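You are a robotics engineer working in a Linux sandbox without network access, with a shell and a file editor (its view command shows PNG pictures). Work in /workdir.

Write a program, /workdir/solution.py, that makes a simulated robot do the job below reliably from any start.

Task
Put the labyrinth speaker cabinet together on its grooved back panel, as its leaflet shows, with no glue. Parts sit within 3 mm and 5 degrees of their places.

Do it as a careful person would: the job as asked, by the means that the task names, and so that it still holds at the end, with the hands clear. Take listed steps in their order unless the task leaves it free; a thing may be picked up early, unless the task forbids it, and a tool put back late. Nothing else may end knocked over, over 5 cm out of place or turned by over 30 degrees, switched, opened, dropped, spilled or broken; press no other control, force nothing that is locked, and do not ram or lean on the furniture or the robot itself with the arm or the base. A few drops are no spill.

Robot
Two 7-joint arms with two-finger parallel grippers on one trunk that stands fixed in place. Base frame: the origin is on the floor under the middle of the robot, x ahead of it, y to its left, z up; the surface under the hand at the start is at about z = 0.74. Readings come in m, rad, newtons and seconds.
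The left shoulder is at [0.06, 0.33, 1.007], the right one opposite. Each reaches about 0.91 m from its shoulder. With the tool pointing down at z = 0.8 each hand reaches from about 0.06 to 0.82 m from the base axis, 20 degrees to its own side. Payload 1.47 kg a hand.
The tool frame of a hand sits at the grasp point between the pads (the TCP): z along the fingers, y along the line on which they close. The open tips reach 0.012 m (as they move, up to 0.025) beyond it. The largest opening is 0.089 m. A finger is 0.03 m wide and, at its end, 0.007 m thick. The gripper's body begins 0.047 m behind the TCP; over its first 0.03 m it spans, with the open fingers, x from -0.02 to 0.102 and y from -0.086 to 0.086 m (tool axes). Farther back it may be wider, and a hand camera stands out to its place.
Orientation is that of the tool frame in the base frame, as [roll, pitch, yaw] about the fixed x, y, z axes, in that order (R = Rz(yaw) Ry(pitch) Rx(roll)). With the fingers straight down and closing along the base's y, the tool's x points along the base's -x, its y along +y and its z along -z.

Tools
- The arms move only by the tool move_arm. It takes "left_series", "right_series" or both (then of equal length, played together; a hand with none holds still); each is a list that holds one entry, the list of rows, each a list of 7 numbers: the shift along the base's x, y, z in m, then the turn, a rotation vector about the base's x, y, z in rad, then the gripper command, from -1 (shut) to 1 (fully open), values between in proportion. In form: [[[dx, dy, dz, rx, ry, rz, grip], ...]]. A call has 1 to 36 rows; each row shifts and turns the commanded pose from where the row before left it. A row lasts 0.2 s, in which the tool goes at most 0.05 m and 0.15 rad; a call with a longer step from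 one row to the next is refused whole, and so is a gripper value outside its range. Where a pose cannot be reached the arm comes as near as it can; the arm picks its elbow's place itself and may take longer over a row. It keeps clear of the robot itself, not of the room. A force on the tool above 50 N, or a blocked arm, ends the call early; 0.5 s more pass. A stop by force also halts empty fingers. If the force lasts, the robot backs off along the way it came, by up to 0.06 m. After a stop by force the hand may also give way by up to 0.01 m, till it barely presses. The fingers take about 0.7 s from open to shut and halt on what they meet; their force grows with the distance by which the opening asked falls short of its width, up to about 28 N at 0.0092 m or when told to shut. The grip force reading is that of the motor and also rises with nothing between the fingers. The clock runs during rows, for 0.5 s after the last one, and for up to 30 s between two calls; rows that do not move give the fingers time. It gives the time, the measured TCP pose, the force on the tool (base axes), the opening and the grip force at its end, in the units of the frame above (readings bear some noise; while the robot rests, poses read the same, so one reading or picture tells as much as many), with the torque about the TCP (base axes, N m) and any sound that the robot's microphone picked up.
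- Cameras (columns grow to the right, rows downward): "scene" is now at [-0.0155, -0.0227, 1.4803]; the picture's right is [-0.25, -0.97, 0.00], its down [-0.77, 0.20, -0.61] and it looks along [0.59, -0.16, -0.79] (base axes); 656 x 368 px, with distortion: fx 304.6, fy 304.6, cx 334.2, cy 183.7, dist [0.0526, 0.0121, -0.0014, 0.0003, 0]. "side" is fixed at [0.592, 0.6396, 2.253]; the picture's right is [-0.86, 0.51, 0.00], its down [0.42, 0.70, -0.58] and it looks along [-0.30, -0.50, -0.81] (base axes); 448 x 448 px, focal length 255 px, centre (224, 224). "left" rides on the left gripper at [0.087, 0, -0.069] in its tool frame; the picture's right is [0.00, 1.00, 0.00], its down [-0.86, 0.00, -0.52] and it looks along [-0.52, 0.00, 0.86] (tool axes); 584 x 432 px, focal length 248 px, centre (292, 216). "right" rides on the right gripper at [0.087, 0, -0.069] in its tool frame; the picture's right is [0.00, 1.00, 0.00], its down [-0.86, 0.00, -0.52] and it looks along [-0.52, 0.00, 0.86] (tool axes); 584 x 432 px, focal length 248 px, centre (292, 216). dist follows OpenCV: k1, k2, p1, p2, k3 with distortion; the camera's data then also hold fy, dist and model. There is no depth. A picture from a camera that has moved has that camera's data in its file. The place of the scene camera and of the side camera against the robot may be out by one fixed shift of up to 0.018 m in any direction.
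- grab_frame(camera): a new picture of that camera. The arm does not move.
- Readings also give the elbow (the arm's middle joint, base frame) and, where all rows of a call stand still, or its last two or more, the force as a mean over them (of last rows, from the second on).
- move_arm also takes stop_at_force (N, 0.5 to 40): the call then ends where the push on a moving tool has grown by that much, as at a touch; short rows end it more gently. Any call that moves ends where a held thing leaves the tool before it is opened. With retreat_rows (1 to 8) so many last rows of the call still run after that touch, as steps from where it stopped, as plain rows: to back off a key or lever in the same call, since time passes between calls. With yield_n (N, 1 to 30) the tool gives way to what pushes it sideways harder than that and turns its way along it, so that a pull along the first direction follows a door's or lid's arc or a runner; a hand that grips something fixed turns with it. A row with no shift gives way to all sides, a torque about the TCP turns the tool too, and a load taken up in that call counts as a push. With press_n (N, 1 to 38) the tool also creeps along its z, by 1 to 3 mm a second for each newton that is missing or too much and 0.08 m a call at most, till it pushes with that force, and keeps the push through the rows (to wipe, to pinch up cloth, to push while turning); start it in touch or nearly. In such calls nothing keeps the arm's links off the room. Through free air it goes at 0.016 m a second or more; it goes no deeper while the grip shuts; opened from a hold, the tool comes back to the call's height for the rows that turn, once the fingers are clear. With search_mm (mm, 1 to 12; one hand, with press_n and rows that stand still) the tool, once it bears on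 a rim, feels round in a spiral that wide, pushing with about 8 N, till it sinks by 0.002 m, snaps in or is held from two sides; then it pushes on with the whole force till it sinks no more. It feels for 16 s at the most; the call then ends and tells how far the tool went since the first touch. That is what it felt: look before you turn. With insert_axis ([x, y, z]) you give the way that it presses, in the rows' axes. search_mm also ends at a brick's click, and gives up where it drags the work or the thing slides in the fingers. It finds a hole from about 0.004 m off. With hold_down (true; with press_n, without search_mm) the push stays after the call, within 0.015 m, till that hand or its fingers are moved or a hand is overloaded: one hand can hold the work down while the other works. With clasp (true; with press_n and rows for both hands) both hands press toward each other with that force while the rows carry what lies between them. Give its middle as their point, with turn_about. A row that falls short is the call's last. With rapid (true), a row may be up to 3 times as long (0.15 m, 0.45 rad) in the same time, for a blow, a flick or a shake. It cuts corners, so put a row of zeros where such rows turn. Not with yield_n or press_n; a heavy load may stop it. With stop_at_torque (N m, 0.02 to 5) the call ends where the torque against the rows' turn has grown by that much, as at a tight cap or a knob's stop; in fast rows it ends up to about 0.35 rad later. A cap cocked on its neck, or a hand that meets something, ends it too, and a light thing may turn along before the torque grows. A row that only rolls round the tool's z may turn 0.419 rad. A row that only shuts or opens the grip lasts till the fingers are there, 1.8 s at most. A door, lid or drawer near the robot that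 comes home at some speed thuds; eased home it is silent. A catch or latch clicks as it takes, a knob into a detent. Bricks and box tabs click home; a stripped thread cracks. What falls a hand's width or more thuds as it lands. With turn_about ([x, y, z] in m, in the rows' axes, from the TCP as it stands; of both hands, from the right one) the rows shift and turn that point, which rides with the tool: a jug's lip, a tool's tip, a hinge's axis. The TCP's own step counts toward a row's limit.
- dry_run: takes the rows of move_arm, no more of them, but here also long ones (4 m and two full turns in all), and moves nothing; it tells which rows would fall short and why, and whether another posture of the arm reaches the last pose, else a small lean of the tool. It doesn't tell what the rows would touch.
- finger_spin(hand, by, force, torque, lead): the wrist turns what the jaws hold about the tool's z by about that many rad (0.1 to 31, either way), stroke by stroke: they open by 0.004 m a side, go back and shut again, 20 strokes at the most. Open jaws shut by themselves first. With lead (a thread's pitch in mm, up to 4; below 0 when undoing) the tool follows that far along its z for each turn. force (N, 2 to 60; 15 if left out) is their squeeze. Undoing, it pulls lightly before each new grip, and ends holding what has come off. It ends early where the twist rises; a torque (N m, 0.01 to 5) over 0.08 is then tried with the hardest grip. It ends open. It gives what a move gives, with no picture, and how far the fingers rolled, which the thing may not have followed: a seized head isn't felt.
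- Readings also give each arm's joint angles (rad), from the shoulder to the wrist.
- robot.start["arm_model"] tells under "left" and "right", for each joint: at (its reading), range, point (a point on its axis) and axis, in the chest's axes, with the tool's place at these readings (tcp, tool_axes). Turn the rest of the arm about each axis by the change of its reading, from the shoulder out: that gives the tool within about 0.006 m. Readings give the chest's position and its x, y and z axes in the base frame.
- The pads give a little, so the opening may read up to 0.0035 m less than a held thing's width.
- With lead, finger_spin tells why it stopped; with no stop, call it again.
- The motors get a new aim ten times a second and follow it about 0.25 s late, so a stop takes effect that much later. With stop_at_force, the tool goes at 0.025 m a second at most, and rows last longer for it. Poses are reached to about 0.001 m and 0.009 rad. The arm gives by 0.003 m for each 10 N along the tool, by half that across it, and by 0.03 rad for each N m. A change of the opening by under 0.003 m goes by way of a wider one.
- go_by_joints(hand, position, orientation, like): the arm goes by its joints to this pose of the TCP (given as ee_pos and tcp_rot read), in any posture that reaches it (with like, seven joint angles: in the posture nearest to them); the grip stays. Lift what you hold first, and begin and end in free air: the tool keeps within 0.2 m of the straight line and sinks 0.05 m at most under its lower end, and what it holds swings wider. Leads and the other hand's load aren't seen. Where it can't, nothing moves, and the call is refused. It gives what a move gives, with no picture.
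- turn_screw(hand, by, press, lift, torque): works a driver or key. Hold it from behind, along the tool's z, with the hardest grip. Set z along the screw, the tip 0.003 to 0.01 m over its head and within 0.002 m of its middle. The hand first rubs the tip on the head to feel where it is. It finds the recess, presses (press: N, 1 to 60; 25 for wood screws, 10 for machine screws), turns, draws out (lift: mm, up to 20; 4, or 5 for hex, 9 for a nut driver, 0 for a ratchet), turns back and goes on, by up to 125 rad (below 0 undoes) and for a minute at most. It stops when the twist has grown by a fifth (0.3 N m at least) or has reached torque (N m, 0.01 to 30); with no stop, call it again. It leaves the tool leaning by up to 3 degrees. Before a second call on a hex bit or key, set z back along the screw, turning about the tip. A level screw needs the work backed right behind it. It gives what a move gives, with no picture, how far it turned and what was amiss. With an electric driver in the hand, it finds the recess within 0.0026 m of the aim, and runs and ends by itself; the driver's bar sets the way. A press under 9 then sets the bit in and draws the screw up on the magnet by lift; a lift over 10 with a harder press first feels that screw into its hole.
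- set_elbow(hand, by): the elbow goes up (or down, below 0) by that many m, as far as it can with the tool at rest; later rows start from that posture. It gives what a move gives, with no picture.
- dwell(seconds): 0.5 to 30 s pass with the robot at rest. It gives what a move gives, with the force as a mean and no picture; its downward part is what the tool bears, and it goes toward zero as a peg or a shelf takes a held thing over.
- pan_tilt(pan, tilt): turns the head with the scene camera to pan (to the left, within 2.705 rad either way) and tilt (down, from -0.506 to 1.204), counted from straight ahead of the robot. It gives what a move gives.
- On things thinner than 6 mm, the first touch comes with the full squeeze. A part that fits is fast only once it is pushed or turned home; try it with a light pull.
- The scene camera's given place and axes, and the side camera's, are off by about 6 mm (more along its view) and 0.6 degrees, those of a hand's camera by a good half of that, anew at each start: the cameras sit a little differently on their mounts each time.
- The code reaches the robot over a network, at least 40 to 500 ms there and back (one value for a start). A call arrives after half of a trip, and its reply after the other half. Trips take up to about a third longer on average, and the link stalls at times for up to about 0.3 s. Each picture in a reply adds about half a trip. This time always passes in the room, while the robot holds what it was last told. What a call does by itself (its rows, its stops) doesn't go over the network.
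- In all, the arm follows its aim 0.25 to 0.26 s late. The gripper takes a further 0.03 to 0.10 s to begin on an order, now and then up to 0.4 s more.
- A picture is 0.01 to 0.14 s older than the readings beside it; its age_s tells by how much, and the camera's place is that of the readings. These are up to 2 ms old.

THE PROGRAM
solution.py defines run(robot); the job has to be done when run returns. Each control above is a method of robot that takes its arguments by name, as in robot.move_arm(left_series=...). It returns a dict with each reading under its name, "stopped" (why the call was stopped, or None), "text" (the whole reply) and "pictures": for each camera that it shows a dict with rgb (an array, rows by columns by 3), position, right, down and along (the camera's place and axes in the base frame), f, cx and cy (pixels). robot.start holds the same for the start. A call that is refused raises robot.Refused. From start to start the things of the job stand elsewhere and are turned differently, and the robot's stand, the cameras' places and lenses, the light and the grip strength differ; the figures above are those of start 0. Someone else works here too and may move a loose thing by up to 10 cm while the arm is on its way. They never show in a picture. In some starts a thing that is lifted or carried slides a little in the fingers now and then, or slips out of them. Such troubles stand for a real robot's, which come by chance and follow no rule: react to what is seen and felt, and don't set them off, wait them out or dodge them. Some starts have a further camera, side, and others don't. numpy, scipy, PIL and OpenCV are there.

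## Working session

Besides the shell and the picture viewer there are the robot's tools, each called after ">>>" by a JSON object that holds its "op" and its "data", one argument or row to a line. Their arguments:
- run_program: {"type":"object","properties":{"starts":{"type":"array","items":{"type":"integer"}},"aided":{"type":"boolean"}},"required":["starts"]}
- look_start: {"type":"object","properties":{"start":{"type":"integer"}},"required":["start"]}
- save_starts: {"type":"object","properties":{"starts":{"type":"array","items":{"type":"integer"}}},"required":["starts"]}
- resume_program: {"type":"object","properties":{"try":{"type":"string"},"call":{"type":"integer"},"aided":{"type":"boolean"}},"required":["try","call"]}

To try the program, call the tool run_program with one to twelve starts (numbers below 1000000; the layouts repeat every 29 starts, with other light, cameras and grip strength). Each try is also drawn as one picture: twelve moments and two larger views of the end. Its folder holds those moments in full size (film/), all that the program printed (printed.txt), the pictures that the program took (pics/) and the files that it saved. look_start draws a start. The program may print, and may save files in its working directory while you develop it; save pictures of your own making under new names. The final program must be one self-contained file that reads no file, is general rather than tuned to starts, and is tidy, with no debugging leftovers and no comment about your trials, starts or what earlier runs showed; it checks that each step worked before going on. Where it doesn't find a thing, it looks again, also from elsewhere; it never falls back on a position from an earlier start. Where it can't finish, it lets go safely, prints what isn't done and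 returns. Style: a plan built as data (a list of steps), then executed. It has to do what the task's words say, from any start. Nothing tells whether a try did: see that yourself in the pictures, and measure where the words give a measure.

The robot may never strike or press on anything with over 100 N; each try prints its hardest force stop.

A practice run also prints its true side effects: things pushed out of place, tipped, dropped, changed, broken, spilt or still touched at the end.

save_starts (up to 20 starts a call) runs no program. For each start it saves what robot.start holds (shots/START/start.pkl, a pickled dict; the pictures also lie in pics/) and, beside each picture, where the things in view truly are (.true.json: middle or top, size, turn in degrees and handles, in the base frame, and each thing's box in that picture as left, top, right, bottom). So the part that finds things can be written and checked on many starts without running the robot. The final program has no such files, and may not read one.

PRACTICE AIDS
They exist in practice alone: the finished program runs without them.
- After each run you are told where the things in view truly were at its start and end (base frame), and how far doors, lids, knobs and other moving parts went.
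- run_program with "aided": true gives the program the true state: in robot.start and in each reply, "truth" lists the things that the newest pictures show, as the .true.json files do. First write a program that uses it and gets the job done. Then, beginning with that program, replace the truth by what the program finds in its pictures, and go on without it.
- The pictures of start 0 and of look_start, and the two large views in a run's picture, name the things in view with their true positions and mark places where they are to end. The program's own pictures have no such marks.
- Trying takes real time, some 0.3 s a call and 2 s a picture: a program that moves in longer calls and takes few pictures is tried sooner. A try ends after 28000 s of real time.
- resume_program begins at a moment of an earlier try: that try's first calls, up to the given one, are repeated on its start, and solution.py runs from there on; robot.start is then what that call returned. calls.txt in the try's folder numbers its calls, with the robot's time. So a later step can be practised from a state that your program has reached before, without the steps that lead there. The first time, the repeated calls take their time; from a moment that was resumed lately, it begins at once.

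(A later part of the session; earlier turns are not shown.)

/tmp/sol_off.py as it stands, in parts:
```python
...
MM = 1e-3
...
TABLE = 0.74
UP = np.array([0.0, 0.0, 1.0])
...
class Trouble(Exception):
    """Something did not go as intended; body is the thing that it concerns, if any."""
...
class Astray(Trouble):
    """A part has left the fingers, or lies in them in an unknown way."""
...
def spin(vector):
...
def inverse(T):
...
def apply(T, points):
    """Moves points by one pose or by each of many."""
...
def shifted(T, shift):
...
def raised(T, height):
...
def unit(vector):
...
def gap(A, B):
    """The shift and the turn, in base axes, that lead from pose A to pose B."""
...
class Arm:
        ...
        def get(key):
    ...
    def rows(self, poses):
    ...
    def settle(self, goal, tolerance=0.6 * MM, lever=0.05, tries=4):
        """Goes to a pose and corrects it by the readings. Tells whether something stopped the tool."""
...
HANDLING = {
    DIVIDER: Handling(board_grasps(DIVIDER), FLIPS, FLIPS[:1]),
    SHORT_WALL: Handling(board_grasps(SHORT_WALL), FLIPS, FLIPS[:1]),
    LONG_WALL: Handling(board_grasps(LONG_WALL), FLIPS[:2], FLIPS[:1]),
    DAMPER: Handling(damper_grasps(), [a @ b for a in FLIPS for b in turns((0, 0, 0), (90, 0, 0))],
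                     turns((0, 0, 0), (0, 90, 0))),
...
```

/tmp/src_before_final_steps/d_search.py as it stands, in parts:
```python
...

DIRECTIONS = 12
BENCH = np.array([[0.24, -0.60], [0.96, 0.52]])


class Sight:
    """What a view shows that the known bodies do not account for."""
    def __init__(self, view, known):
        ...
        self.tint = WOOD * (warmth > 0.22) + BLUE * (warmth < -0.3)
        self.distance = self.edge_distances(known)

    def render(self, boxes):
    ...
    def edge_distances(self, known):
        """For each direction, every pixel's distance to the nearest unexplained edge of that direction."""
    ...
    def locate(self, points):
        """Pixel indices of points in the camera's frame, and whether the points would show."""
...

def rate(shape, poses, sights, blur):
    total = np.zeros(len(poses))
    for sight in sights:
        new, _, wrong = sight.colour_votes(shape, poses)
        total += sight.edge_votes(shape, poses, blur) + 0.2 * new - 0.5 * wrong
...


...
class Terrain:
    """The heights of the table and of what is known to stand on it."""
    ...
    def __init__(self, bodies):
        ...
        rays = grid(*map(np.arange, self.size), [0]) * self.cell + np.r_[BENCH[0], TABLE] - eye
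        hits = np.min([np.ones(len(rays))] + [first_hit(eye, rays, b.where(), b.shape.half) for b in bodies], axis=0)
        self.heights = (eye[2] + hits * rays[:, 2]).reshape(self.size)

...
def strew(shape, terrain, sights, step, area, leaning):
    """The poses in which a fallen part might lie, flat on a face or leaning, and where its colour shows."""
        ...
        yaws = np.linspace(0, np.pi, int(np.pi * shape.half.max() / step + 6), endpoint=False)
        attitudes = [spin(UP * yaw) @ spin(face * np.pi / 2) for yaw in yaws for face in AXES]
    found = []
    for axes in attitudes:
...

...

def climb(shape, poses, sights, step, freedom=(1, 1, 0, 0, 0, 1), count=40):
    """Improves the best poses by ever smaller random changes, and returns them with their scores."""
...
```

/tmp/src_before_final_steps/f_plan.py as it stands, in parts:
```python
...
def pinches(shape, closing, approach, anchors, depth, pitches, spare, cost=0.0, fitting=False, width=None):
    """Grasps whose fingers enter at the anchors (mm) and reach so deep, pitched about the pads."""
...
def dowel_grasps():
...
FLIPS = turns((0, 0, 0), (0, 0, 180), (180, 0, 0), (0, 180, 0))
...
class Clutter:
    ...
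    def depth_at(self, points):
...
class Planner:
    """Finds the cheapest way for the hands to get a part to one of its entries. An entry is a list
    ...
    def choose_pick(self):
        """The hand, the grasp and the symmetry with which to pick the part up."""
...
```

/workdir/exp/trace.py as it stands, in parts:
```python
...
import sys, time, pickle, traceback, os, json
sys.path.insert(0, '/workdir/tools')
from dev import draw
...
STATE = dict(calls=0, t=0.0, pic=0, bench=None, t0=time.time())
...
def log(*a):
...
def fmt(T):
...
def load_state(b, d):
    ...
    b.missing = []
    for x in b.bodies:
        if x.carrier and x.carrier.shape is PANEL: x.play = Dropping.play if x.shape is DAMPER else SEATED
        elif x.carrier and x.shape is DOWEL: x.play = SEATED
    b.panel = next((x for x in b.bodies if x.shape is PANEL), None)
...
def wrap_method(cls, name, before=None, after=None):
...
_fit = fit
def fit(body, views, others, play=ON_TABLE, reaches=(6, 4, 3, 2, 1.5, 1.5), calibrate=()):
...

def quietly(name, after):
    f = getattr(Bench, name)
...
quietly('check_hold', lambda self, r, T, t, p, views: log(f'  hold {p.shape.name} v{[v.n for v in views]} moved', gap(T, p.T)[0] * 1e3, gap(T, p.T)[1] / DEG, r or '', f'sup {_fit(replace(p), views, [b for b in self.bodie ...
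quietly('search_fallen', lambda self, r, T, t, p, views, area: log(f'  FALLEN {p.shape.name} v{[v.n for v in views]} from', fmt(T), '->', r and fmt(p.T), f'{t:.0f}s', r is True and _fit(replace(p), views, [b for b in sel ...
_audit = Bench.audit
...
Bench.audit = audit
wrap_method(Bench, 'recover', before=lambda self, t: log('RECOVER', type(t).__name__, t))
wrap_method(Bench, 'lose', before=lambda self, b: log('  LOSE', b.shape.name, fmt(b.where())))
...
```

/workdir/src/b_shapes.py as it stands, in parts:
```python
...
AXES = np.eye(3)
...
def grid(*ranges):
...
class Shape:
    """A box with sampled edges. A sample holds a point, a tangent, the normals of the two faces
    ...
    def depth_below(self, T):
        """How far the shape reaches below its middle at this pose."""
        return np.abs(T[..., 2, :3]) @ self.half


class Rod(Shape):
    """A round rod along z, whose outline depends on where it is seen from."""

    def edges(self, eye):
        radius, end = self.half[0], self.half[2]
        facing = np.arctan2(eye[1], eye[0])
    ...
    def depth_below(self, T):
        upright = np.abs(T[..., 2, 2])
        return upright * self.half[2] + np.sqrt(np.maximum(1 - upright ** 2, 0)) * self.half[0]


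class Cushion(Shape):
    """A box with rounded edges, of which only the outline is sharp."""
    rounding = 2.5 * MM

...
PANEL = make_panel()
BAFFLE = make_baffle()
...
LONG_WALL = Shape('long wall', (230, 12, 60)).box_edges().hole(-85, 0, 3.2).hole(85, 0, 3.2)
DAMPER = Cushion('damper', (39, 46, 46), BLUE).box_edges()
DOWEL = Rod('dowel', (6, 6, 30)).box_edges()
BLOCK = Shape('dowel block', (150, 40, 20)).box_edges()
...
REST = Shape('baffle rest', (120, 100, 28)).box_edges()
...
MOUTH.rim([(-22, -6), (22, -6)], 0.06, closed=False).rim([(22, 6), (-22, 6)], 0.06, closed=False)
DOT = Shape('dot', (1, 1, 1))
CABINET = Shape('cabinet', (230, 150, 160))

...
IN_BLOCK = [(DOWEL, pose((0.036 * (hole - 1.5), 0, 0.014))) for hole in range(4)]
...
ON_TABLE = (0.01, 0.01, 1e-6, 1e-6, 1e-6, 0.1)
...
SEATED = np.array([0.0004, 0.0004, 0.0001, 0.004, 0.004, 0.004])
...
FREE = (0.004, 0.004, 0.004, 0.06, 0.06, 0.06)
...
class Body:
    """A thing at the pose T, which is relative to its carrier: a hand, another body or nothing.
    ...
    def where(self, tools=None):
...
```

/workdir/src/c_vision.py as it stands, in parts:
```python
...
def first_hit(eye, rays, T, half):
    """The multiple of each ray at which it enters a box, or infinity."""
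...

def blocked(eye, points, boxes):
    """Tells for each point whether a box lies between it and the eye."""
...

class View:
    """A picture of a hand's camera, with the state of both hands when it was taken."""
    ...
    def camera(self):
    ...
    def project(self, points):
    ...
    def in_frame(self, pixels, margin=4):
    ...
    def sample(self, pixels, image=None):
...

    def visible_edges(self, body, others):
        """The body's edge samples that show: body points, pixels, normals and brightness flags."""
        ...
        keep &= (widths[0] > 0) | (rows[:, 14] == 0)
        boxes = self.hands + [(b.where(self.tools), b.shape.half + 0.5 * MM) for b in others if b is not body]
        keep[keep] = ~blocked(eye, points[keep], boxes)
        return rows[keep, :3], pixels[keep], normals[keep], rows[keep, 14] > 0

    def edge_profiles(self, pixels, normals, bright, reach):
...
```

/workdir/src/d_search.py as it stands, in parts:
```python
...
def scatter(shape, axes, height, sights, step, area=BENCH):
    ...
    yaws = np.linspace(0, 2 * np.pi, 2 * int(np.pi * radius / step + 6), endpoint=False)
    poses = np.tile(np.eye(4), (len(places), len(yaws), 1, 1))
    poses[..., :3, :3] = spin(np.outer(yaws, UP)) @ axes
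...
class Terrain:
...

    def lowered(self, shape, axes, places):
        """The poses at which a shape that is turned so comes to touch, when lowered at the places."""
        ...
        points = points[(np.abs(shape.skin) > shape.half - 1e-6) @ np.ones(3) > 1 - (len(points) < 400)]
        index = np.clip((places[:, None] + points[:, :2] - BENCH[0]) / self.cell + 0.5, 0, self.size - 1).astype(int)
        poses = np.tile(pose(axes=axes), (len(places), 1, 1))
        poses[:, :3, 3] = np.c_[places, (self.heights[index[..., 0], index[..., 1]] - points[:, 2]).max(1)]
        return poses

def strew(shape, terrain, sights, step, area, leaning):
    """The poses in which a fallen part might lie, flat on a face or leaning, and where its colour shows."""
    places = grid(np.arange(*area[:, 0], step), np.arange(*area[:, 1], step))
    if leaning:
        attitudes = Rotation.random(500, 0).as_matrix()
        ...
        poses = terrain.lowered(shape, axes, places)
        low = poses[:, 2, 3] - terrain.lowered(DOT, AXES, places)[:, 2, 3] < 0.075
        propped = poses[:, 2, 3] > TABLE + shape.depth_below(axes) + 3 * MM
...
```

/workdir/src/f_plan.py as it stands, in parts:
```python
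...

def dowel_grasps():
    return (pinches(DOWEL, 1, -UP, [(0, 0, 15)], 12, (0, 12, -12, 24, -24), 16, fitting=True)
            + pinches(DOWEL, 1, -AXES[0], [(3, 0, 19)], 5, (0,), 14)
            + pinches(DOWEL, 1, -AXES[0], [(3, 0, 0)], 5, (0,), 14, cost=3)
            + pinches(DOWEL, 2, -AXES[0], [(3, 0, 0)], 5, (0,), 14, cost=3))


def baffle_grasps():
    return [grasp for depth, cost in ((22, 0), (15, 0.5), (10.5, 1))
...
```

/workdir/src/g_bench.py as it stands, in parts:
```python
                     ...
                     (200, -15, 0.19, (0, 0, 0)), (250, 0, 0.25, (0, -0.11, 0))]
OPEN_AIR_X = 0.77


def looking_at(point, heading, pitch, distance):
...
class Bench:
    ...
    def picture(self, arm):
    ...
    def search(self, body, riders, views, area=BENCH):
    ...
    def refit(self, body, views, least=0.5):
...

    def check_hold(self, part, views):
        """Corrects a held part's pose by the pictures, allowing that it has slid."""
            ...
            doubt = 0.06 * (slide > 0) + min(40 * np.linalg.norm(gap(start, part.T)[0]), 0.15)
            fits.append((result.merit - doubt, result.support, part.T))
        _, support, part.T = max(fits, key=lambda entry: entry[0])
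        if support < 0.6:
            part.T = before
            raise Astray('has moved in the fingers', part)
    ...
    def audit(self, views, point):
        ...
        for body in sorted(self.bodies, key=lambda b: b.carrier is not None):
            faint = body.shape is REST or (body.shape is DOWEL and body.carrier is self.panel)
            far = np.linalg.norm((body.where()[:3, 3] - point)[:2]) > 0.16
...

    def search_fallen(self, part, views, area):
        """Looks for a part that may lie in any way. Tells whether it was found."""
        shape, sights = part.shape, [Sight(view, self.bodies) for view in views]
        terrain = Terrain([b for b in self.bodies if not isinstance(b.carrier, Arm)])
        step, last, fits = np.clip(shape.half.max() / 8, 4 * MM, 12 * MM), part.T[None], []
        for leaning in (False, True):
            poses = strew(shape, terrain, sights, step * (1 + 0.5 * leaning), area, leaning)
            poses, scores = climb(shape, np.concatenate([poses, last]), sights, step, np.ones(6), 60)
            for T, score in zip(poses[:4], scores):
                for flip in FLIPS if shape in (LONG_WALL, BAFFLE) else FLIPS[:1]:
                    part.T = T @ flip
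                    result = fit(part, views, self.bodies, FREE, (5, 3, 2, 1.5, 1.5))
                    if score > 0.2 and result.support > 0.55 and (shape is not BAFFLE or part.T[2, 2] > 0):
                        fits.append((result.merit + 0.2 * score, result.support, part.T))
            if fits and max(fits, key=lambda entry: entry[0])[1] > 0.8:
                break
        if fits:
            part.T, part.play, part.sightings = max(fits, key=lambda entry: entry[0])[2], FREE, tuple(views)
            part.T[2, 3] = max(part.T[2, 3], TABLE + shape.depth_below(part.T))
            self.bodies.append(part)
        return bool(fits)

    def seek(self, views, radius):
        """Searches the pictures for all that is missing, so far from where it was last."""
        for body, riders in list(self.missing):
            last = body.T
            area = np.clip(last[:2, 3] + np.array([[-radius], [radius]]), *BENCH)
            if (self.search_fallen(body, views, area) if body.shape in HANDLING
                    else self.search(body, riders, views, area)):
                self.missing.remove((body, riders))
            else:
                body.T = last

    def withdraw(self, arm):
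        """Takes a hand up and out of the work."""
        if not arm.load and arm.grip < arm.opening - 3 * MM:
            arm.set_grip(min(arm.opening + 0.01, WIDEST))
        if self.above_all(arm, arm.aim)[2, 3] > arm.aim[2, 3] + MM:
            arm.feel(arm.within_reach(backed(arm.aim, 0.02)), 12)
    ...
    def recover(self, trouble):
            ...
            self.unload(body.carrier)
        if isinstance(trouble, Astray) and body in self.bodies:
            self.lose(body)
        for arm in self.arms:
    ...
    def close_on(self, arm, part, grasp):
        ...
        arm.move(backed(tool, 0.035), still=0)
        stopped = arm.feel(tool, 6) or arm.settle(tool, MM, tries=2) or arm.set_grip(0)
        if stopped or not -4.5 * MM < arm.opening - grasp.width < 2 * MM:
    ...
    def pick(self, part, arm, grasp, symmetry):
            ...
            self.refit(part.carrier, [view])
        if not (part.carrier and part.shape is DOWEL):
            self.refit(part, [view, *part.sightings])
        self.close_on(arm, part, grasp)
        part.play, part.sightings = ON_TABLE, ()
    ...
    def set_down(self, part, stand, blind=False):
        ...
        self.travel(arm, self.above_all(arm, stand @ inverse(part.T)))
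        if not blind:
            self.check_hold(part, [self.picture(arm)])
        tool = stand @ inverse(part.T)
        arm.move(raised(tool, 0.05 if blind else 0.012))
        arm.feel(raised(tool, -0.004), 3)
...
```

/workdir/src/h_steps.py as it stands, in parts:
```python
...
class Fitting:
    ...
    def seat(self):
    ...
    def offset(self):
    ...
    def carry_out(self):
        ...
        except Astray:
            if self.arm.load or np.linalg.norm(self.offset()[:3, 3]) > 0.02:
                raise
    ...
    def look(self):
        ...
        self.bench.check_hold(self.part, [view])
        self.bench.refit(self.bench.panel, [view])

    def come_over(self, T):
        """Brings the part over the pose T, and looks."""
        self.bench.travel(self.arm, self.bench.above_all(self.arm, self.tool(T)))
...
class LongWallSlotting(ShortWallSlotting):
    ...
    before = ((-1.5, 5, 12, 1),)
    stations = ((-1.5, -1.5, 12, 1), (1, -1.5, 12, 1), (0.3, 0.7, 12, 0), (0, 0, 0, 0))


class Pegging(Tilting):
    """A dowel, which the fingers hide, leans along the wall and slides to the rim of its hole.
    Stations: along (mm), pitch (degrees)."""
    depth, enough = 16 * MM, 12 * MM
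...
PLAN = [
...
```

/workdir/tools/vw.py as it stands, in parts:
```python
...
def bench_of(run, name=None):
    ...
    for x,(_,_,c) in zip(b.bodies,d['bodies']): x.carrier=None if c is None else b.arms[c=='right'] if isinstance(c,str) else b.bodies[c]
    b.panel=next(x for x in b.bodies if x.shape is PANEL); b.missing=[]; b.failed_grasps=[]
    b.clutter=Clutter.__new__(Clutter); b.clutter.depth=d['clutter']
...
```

```bash
cd /workdir; python3 - <<'E'
import sys; sys.path.insert(0,'/workdir/tools')
from ed import *
sub('src/b_shapes.py','''        return np.abs(T[..., 2, :3]) @ self.half

''','''        return np.abs(T[..., 2, :3]) @ self.half

    def laid_flat(self, T):
        """The nearest axes with which the shape stands on a face."""
        k = np.abs(T[2, :3]).argmax()
        return Rotation.align_vectors([UP * np.sign(T[2, k])], [T[:3, k]])[0].as_matrix() @ T[:3, :3]

''')
sub('src/b_shapes.py','''np.sqrt(np.maximum(1 - upright ** 2, 0)) * self.half[0]
''','''np.sqrt(np.maximum(1 - upright ** 2, 0)) * self.half[0]

    def laid_flat(self, T):
        along = unit(T[:3, 2] * (1, 1, 0))
        return AXES if abs(T[2, 2]) > 0.8 else np.stack([UP, np.cross(along, UP), along], 1)
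''')
sub('src/c_vision.py','''        boxes = self.hands + [(b.where(self.tools), b.shape.half + 0.5 * MM) for b in others if b is not body]
        keep[keep] = ~blocked(eye, points[keep], boxes)
        return rows[keep, :3], pixels[keep], normals[keep], rows[keep, 14] > 0
''','''        keep[keep] = ~self.hides(points[keep], body, others)
        return rows[keep, :3], pixels[keep], normals[keep], rows[keep, 14] > 0

    def hole_darkness(self, wall, T, others):
        """Above zero as far as a long wall's holes show where the pose T has them, below as far as they do not."""
        total = 0.0
        for x in (-85, 85):
            points = apply(T, grid((x, x - 8, x + 8), [0], [30]) * MM)
            pixels, facing = self.project(points), unit(self.camera[:3, 3] - points[0]) @ T[:3, 2]
            if facing > 0.2 and self.in_frame(pixels).all() and not self.hides(points, wall, others).any():
                hole, *beside = self.sample(pixels[None], self.shade)[0].mean(1)
                total += facing * (min(min(beside) - hole, 0.5) - 0.15)
        return total
''')
sub('src/c_vision.py','''    def visible_edges(self''','''    def hides(self, points, body, others):
        """Tells for each point of the body whether a hand or another body lies before it."""
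        eye = self.camera[:3, 3]
        boxes = self.hands + [(b.where(self.tools), b.shape.half + 0.5 * MM) for b in others if b is not body]
        nearest = np.min([first_hit(eye, points - eye, T, half) for T, half in boxes], axis=0)
        return nearest < 1 - 1.5 * MM / np.linalg.norm(points - eye, axis=1)

    def visible_edges(self''')
between('src/c_vision.py','def blocked(','class View','')
sub('src/d_search.py','''    def lowered(self, shape, axes, places):''','''    def height_at(self, places):
        index = np.clip((places - BENCH[0]) / self.cell + 0.5, 0, self.size - 1).astype(int)
        return self.heights[index[..., 0], index[..., 1]]

    def bedded(self, shape, T):
        """The nearest pose in which the shape lies flat on the table or on something else."""
        lowered = self.lowered(shape, shape.laid_flat(T), T[None, :2, 3])[0]
        heights = np.r_[TABLE, self.height_at(T[:2, 3])] + shape.depth_below(lowered)
        lowered[2, 3] = min(*heights, lowered[2, 3], key=lambda z: abs(z - T[2, 3]))
        return lowered

    def lowered(self, shape, axes, places):''')
sub('src/d_search.py','''        index = np.clip((places[:, None] + points[:, :2] - BENCH[0]) / self.cell + 0.5, 0, self.size - 1).astype(int)
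        poses = np.tile''','''        poses = np.tile''')
sub('src/d_search.py',"(self.heights[index[..., 0], index[..., 1]] - points[:, 2])","(self.height_at(places[:, None] + points[:, :2]) - points[:, 2])")
sub('src/d_search.py',"terrain.lowered(DOT, AXES, places)[:, 2, 3] < 0.075","terrain.height_at(places) < 0.075")
sub('src/d_search.py','''def strew(shape, terrain, sights, step, area, leaning):
    """The poses in which a fallen part might lie, flat on a face or leaning, and where its colour shows."""
    places = grid(np.arange(*area[:, 0], step), np.arange(*area[:, 1], step))
''','''def strew(shape, terrain, sights, places, step, leaning):
    """The poses in which a fallen part might lie, flat on a face or leaning, and where its colour shows."""
''')
sub('src/b_shapes.py',"DOT = Shape('dot', (1, 1, 1))\n","")
between('src/g_bench.py','    def search_fallen(','    def seek(','''    def search_fallen(self, part, views, area):
        """Looks for a part that may lie in any way. Tells whether it was found."""
        shape, sights = part.shape, [Sight(view, self.bodies) for view in views]
        terrain = Terrain([b for b in self.bodies if not isinstance(b.carrier, Arm)])
        step, last, fits = np.clip(shape.half.max() / 8, 4 * MM, 12 * MM), part.T[None], []
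        for leaning, spacing in ((False, step), (True, 1.5 * step)):
            places = grid(np.arange(*area[:, 0], spacing), np.arange(*area[:, 1], spacing))
            poses = strew(shape, terrain, sights, places[self.clutter.depth_at(places) < 0.02], spacing, leaning)
            poses, scores = climb(shape, np.concatenate([poses, last]), sights, step, np.ones(6), 60)
            for T, score in zip(poses[scores > 0.2][:4], scores):
                for flip in FLIPS if shape is BAFFLE else FLIPS[:1]:
                    part.T = T @ flip
                    for play, bonus in ((FREE, 0), (ON_TABLE, 0.06)) if shape is not BAFFLE or part.T[2, 2] > 0 else ():
                        result = fit(part, views, self.bodies, play, (5, 3, 2, 1.5, 1.5))
                        if result.support > 0.55:
                            fits.append((result.merit + 0.2 * score + bonus, result.support, part.T, play))
                        part.T = terrain.bedded(shape, part.T)
            fits.sort(key=lambda entry: -entry[0])
            if fits and fits[0][1] > 0.7:
                break
        if fits:
            part.T, part.play, part.sightings = *fits[0][2:], tuple(views)
            part.T[2, 3] = max(part.T[2, 3], TABLE + shape.depth_below(part.T))
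            self.bodies.append(part)
            self.find_holes(part, views)
        return bool(fits)

    def find_holes(self, part, views):
        """Turns the pose of a long wall over if its holes are on the other edge, and tells whether it did."""
        same, other = [sum(view.hole_darkness(part, part.where(view.tools) @ flip, self.bodies) for view in views)
                       for flip in FLIPS[::2]]
        if part.shape is LONG_WALL and other > same:
            part.T = part.T @ FLIPS[2]
            return True
        return False

''')
sub('src/h_steps.py','''(0.3, 0.7, 12, 0), (0, 0, 0, 0))
''','''(0.3, 0.7, 12, 0), (0, 0, 0, 0))

    def look(self):
        if self.bench.find_holes(self.part, [super().look()]):
            raise Trouble('is upside down', self.part)
''')
sub('src/h_steps.py','''        self.bench.refit(self.bench.panel, [view])

    def come_over''','''        self.bench.refit(self.bench.panel, [view])
        return view

    def come_over''')
between('src/f_plan.py','def dowel_grasps():','def baffle_grasps','''def dowel_grasps():
    return (pinches(DOWEL, 1, -UP, [(0, 0, 15)], 12, (0, 12, -12, 24, -24), 16, fitting=True)
            + pinches(DOWEL, 1, -AXES[0], [(3, 0, 19)], 5, (0,), 12)
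            + pinches(DOWEL, 1, -AXES[0], [(3, 0, 0), (3, 0, 10)], 5, (0,), 8, cost=3)
            + pinches(DOWEL, 2, -AXES[0], [(3, 0, 0), (3, 13, 0)], 5, (0,), 8, cost=3))


''')
sub('src/g_bench.py',"arm.settle(tool, MM, tries=2)","arm.settle(tool, min(grasp.width / 12, MM), tries=3)")
sub('src/g_bench.py','''            fits.append((result.merit - doubt, result.support, part.T))
        _, support, part.T = max(fits, key=lambda entry: entry[0])
        if support < 0.6:
''','''            fits.append((result.merit - doubt, result.support, part.T))
        _, support, part.T = max(fits, key=lambda entry: entry[0])
        if support < (0.5 if part.shape is DOWEL else 0.6):
''')
sub('src/g_bench.py',"        if not blind:\n            self.check_hold","        if not blind and part.shape is not DOWEL:\n            self.check_hold")
sub('src/g_bench.py',"0.05 if blind else 0.012","0.05 if blind else 0.015")
sub('exp/trace.py',"r and fmt(p.T), f'{t:.0f}s', r is True and _fit(replace(p), views, [b for b in self.bodies if b is not p], SEATED * 1e-2, (1.5,))))",
 "r and fmt(p.T), f'{t:.0f}s', r is True and ('free' if p.play is FREE else 'flat', round(float(_fit(replace(p), views, [b for b in self.bodies if b is not p], SEATED * 1e-2, (1.5,)).support), 2)), nearest_truth(p)))")
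sub('exp/trace.py',"def quietly(","""def nearest_truth(p):
    key = p.shape.name.split()[0]
    ts = STATE.get('truth') or []
    ts = ts.get('things', []) if isinstance(ts, dict) else ts
    ts = [t for t in ts if key in t['name'] and 'block' not in t['name']]
    if not ts: return ''
    t = min(ts, key=lambda t: np.linalg.norm(t['centre'] - p.where()[:3, 3]))
    return f"TRUE {np.array(t['centre']) * 1e3} yaw {t.get('yaw')} tilt {t.get('tilt')}"


def quietly(""")
sub('tools/vw.py',"    b.panel=next(x for x in b.bodies if x.shape is PANEL); b.missing","    for x in b.bodies:\n        if x.carrier and getattr(x.carrier,'shape',0) is PANEL: x.play=Dropping.play if x.shape is DAMPER else SEATED\n    b.panel=next(x for x in b.bodies if x.shape is PANEL); b.missing")
E
cat > exp/fall.py <<'E'
"""fall.py run statefile shape x y z n1 n2 n3 : offline search + plan"""
import sys; sys.path.insert(0,'/workdir/tools')
from vw import *
run,sf=sys.argv[1:3]; b=bench_of(run,sf); part=b.bodies.pop(); ns=list(map(int,sys.argv[3:]))
views=[state(run,n,b.arms)[0] for n in ns]
for a in b.arms: a.load=None
area=part.T[:2,3]+np.array([[-.13],[.13]]); part.T=raised(part.T,.1); t=time.time()
print(b.search_fallen(part,views,area), part.play is FREE, time.time()-t); show('found',part.T)
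print([[round(v.hole_darkness(part,part.T@f,b.bodies),2) for v in views] for f in FLIPS[::2]], fit(replace(part),views,b.bodies[:-1],SEATED*.01,(1.5,)))
step=PLAN[int(sf.split('_')[2][:-4])]; f=step.fitting(b,part,step)
P=Planner(b,part,[[f.seat()@T for T in e] for e in f.entries()])
try:
    arm,g,s=P.choose_pick(); print(arm.name,g.T[:3,3]*1e3,g.width,P.value[arm][P.grasps.index(g)])
except Trouble as e: print(e)
E
python3 exp/fall.py 021_start35 state_0321_9.pkl 54 55 56; python3 exp/fall.py 021_start30 state_0361_10.pkl 59 60 61; python3 exp/fall.py 021_start31 state_0313_8.pkl 52 53 54
```

```text
True True 4.721100807189941
found [ 425.54 -112.59  745.73] [78.91 15.16 80.36]
[[0.0, 0.0, 0.0], [0.0, 0.0, 0.0]] Fit(count=174, support=np.float64(0.6091954022988506), merit=np.float64(0.4646349491622464))
the dowel cannot be held in any useful way
True True 4.3006696701049805
found [ 823.55 -216.79  748.06] [-106.05   67.64  -18.23]
[[0.0, 0.0, 0.0], [np.float64(-0.28), np.float64(-0.04), np.float64(-0.03)]] Fit(count=116, support=np.float64(0.7758620689655172), merit=np.float64(0.6772278326231643))
right [22.17  0.   19.  ] 0.006 15.336049825573673
True True 2.085754156112671
found [676.16 210.1  778.14] [ -0.03   0.06 111.02]
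[[np.float64(0.64), np.float64(0.62), np.float64(0.66)], [0.0, 0.0, 0.0]] Fit(count=769, support=np.float64(0.9622886866059818), merit=np.float64(0.8558050120654496))
left [31.85  0.   27.63] 0.012 1.2191407512080226
```

```bash
cd /workdir; cat > exp/dcrop.py <<'E'
"""dcrop.py run x y z n... : crops round a point"""
import sys; sys.path.insert(0,'/workdir/tools')
from vw import *
rows=[]
for spec in sys.argv[1:]:
    run,p,ns=spec.split(':'); p=np.array(list(map(float,p.split(','))))*MM; row=[]
    for n in map(int,ns.split(',')):
        v,B,arms=state(run,n); x,y=np.round(v.project(p)).astype(int); r=28
        im=np.pad(v.image,((r,r),(r,r),(0,0)))[y:y+2*r,x:x+2*r]; w=np.pad(v.warmth-v.arm.cast,r)[y:y+2*r,x:x+2*r]
        if im.shape[:2]!=(2*r,2*r): im=np.zeros((2*r,2*r,3)); w=np.zeros((2*r,2*r))
        row+=[cv2.resize(im[...,::-1].astype(np.uint8),None,fx=5,fy=5,interpolation=cv2.INTER_CUBIC), cv2.resize(np.dstack([np.clip(w*250,0,255)]*3).astype(np.uint8),None,fx=5,fy=5,interpolation=cv2.INTER_CUBIC)]
    rows.append(np.hstack(row))
cv2.imwrite('/workdir/view/z.png',np.vstack(rows))
E
python3 exp/dcrop.py 021_start35:425,-112,743:54,55,56 021_start30:726,-293,743:59,60,61 021_start30:823,-217,748:59,60,61
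```

```text
(no output)
```

View /workdir/view/z.png

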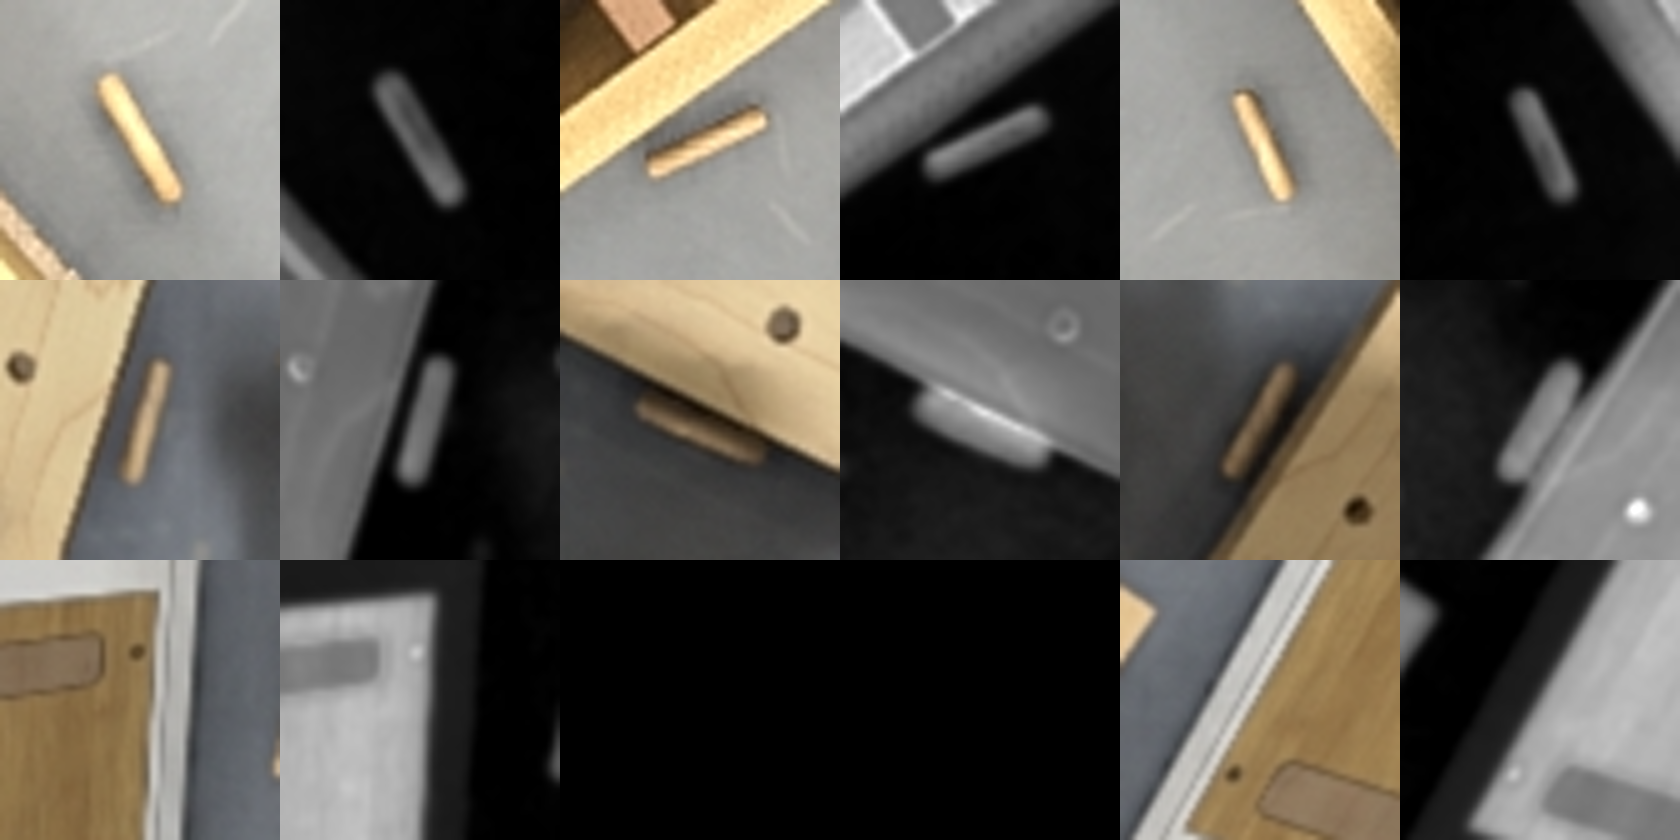

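```bash
cd /workdir; python3 - <<'E'
import sys; sys.path.insert(0,'/workdir/tools')
from ed import *
sub('src/d_search.py',"        self.distance = self.edge_distances(known)\n","        self.glow = view.shade.mean(2) + 1.5 * np.clip(warmth, 0, 0.3).astype(np.float32)\n        self.distance = self.edge_distances(known)\n")
sub('src/d_search.py','''

def rate(shape, poses, sights, blur):
    total''','''
    def ridge_votes(self, poses):
        """For each pose of a dowel, how well it stands out from what lies beside it and beyond its ends."""
        relative = inverse(self.camera) @ poses
        middle, along = relative[:, None, :3, 3], relative[:, None, :3, 2]
        probes = grid((-18.5, -12, -6, 0, 6, 12, 18.5), (0, -4.5, 4.5)) * MM
        points = middle + probes[:, :1] * along + probes[:, 1:] * unit(np.cross(middle, along))
        glow = self.view.sample(points[..., :2] / points[..., 2:] * self.view.focal + self.view.centre, self.glow)
        glow, shows = glow.reshape(-1, 7, 3), self.locate(points[:, 3:18:3])[2]
        sides = np.tanh((glow[:, 1:6, 0] - glow[:, 1:6, 1:].max(2)) / 0.5) * shows
        ends = np.tanh((glow[:, (1, 5), 0] - glow[:, (0, 6), 0]) / 0.5) * shows[:, ::4]
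        return np.sqrt(np.maximum(sides.mean(1), 0) * np.maximum(ends.mean(1), 0)) + 0.2 * sides.mean(1)


def rate(shape, poses, sights, blur):
    if shape is DOWEL:
        return sum(sight.ridge_votes(poses) for sight in sights)
    total''')
sub('src/d_search.py','''        attitudes = [spin(UP * yaw) @ spin(face * np.pi / 2) for yaw in yaws for face in AXES]
''','''        faces = AXES[1:2] if shape is DOWEL else AXES
        attitudes = [spin(UP * yaw) @ spin(-face * np.pi / 2) for yaw in yaws for face in faces]
''')
between('src/b_shapes.py','\n    def laid_flat(self, T):\n        along','\n\nclass Cushion','')
between('src/g_bench.py','    def search_fallen(','    def find_holes(','''    def guesses(self, part, views, area):
        """The likeliest poses of a fallen part with their scores: first those lying flat, then those leaning."""
        shape, sights, last = part.shape, [Sight(view, self.bodies) for view in views], part.T[None]
        terrain, step = Terrain(self.bodies), np.clip(shape.half.max() / 8, 3 * MM, 12 * MM)
        for leaning, spacing in ((False, step), (True, 1.5 * step)):
            places = grid(np.arange(*area[:, 0], spacing), np.arange(*area[:, 1], spacing))
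            poses = strew(shape, terrain, sights, places[self.clutter.depth_at(places) < 0.004], spacing, leaning)
            if shape is DOWEL:
                yield climb(shape, poses, sights, step, ANY_WAY if leaning else LEVEL, 60)
            else:
                yield climb(shape, np.concatenate([poses, last]), sights, step, ANY_WAY, 60)

    def search_fallen(self, part, views, area):
        """Looks for a board or damper that may lie in any way. Tells whether it was found."""
        shape, terrain, fits = part.shape, Terrain(self.bodies), []
        for poses, scores in self.guesses(part, views, area):
            for T, score in zip(poses[scores > 0.2][:4], scores):
                for flip in [flip for flip in FLIPS if (T @ flip)[2, 2] > 0] if shape is BAFFLE else FLIPS[:1]:
                    part.T = T @ flip
                    for play, bonus in ((FREE, 0), (ON_TABLE, 0.04)):
                        result = fit(part, views, self.bodies, play, (5, 3, 2, 1.5, 1.5))
                        if result.support > 0.55:
                            fits.append((result.merit + 0.2 * score + bonus, result.support, part.T, play))
                        part.T = terrain.bedded(shape, part.T)
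            fits.sort(key=lambda entry: -entry[0])
            if fits and fits[0][1] > 0.8:
                break
        if fits:
            part.T, part.play = fits[0][2:]
            part.T[2, 3] = max(part.T[2, 3], TABLE + shape.depth_below(part.T))
            self.find_holes(part, views)
        return bool(fits)

    def search_dowel(self, part, views, area):
        """Looks for a dowel that may have dropped back into its block, or may lie anywhere."""
        for block, (_, T) in [(b, hole) for b in self.bodies if b.shape is BLOCK for hole in IN_BLOCK]:
            empty = all(np.linalg.norm(gap(T, rider.T)[0]) > 0.01 for rider in self.riders(block))
            result = fit(Body(DOWEL, T, block), views, self.bodies, SEATED, (2, 1.5))
            if empty and result.count > 60 and result.support > 0.75:
                part.T, part.carrier, part.play = T, block, SEATED
                return True
        best = FAINTEST_DOWEL
        for (poses, scores), play, doubt in zip(self.guesses(part, views, area), (ON_TABLE, FREE), (1, 1.25)):
            if len(poses) and scores[0] > best * doubt:
                part.T, part.play, best = poses[0], play, scores[0]
            if best > 2 * FAINTEST_DOWEL:
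                break
        return best > FAINTEST_DOWEL

''')
between('src/g_bench.py','    def seek(','    def withdraw(','''    def seek(self, views, radius):
        """Searches the pictures for all that is missing, so far from where it was last."""
        for body, riders in list(self.missing):
            last = body.T
            area = np.clip(last[:2, 3] + np.array([[-radius], [radius]]), *BENCH)
            if body.shape not in HANDLING:
                found = self.search(body, riders, views, area)
            elif found := (self.search_dowel if body.shape is DOWEL else self.search_fallen)(body, views, area):
                body.sightings = tuple(views)
                self.bodies.append(body)
            if found:
                self.missing.remove((body, riders))
            else:
                body.T = last

''')
sub('src/g_bench.py','OPEN_AIR_X = 0.77\n','OPEN_AIR_X = 0.77\nFAINTEST_DOWEL = 0.6\n')
sub('src/d_search.py',"DIRECTIONS = 12\n","DIRECTIONS = 12\nLEVEL, ANY_WAY = (1, 1, 0, 0, 0, 1), (1, 1, 1, 1, 1, 1)\n")
sub('src/d_search.py',"freedom=(1, 1, 0, 0, 0, 1)","freedom=LEVEL")
sub('src/d_search.py',"for b in bodies], axis=0)","for b in bodies if not isinstance(b.carrier, Arm)], axis=0)")
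sub('src/d_search.py',"        hits = np.min([np.ones(len(rays))] + [first_hit(eye, rays, b.where(), b.shape.half) for b","        hits = np.min([np.ones(len(rays))] + [first_hit(eye, rays, b.where(), b.shape.half)\n                                              for b")
sub('src/g_bench.py',"faint = body.shape is REST or (body.shape is DOWEL and body.carrier is self.panel)","faint = body.shape is REST or (body.shape is DOWEL and body.carrier in (None, self.panel))")
sub('src/g_bench.py','''        if not (part.carrier and part.shape is DOWEL):
            self.refit(part, [view, *part.sightings])
''','''        if part.shape is not DOWEL:
            self.refit(part, [view, *part.sightings])
        elif not part.carrier:
            self.sight_dowel(part, view)
''')
sub('src/g_bench.py','''    def check_hold(''','''    def sight_dowel(self, part, view):
        """Corrects the pose of a dowel that lies loose by a close picture."""
        others, free = [b for b in self.bodies if b is not part], part.play is FREE
        sights = [Sight(v, others) for v in (view, *part.sightings)[:4 if free else 1]]
        nearby = np.array([shifted(part.T, s * MM) for s in grid(range(-12, 13, 2), range(-12, 13, 2), [0])])
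        poses, scores = climb(DOWEL, nearby, sights, 3 * MM, ANY_WAY if free else LEVEL, 10)
        if scores[0] < 0.2 * len(sights):
            raise Astray('is not where it was', part)
        part.T = poses[0]

    def check_hold(''')
sub('src/g_bench.py',"        if isinstance(trouble, Astray) and body in self.bodies:\n","        if body in self.bodies and (isinstance(trouble, Astray) or (body.shape is DOWEL and not body.carrier)):\n")
sub('src/h_steps.py',"np.linalg.norm(self.offset()[:3, 3]) > 0.02","np.linalg.norm(self.offset()[:2, 3]) > 0.015")
sub('exp/trace.py',"quietly('search_fallen', lambda","for _n in ('search_fallen', 'search_dowel'): quietly(_n, lambda")
sub('exp/trace.py',"_fit(replace(p), views, [b for b in self.bodies if b is not p], SEATED * 1e-2, (1.5,)).support), 2))","(rate(DOWEL, p.where()[None], [Sight(v, self.bodies) for v in views], 0)[0] if p.shape is DOWEL else _fit(replace(p), views, [b for b in self.bodies if b is not p], SEATED * 1e-2, (1.5,)).support)), 2))")
sub('exp/trace.py',"wrap_method(Bench, 'recover',","wrap_method(Bench, 'sight_dowel', after=lambda self, r, p, v: log('  sighted', v.n, fmt(p.T), rate(DOWEL, p.T[None], [Sight(v, [b for b in self.bodies if b is not p])], 0) * 10, nearest_truth(p)))\nwrap_method(Bench, 'recover',")
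sub('exp/fall.py',"print(b.search_fallen(part,views,area), part.play is FREE, time.time()-t); show('found',part.T)","""if part.shape is DOWEL:
    for poses,scores in b.guesses(part,views,area): print([(T[:3,3].round(3).tolist(),round(float(s),2)) for T,s in zip(poses[:5],scores)], time.time()-t)
print((b.search_dowel if part.shape is DOWEL else b.search_fallen)(part,views,area), part.play is FREE, time.time()-t); show('found',part.T); b.bodies.append(part)""")
E
python3 exp/fall.py 021_start35 state_0321_9.pkl 54 55 56; python3 exp/fall.py 021_start30 state_0361_10.pkl 59 60 61
```

```text
[([0.425, -0.113, 0.743], 3.12), ([0.481, -0.009, 0.812], 1.67), ([0.532, -0.059, 0.812], 1.56), ([0.544, -0.068, 0.812], 1.47), ([0.401, -0.071, 0.812], 1.4)] 1.4181435108184814
[([0.482, -0.009, 0.81], 1.81), ([0.482, -0.008, 0.81], 1.78), ([0.482, -0.009, 0.811], 1.76), ([0.482, -0.009, 0.811], 1.75), ([0.397, -0.071, 0.81], 1.72)] 6.2920544147491455
True False 7.682042837142944
found [ 425.39 -112.59  743.  ] [170.54 -90.     0.  ]
[[0.0, 0.0, 0.0], [0.0, 0.0, np.float64(-0.04)]] Fit(count=174, support=np.float64(0.7413793103448276), merit=np.float64(0.48723008133886614))
left [21.4  0.   0. ] 0.03 25.559825329895048
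[([0.724, -0.293, 0.743], 3.21), ([0.758, -0.35, 0.763], 0.99), ([0.755, -0.215, 0.763], 0.95), ([0.674, -0.322, 0.783], 0.93), ([0.772, -0.22, 0.763], 0.9)] 1.4573230743408203
[([0.724, -0.292, 0.75], 3.05), ([0.758, -0.35, 0.763], 1.29), ([0.758, -0.35, 0.763], 1.29), ([0.757, -0.35, 0.764], 1.29), ([0.757, -0.35, 0.765], 1.23)] 5.523508548736572
True False 7.000741243362427
found [ 724.1  -292.74  743.  ] [ 84.74 -90.     0.  ]
[[0.0, 0.0, 0.0], [0.0, 0.0, 0.0]] Fit(count=174, support=np.float64(0.4942528735632184), merit=np.float64(0.4118442079927588))
the dowel cannot be held in any useful way<sys>:0: UserWarning: Gimbal lock detected. Setting third angle to zero since it is not possible to uniquely determine all angles.
<sys>:0: UserWarning: Gimbal lock detected. Setting third angle to zero since it is not possible to uniquely determine all angles.
```

```bash
cd /workdir && ls && wc -l src/*.py && cat build.sh && ls runs | tail -15
```

```text
__pycache__
build.sh
exp
pics
runs
shots
solution.py
src
start0
tools
view
  104 src/a_base.py
  208 src/b_shapes.py
  181 src/c_vision.py
  205 src/d_search.py
  166 src/e_arm.py
  268 src/f_plan.py
  457 src/g_bench.py
  348 src/h_steps.py
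 1937 total
#!/bin/bash
cd /workdir; cat src/[a-w]_*.py "$@" > solution.py; python3 -m py_compile solution.py && wc -l solution.py
016_start4
017_start0
018_start0
019_start0
020_start0
021_start29
021_start30
021_start31
021_start32
021_start33
021_start34
021_start35
021_start36
022_start29
023_start29
```

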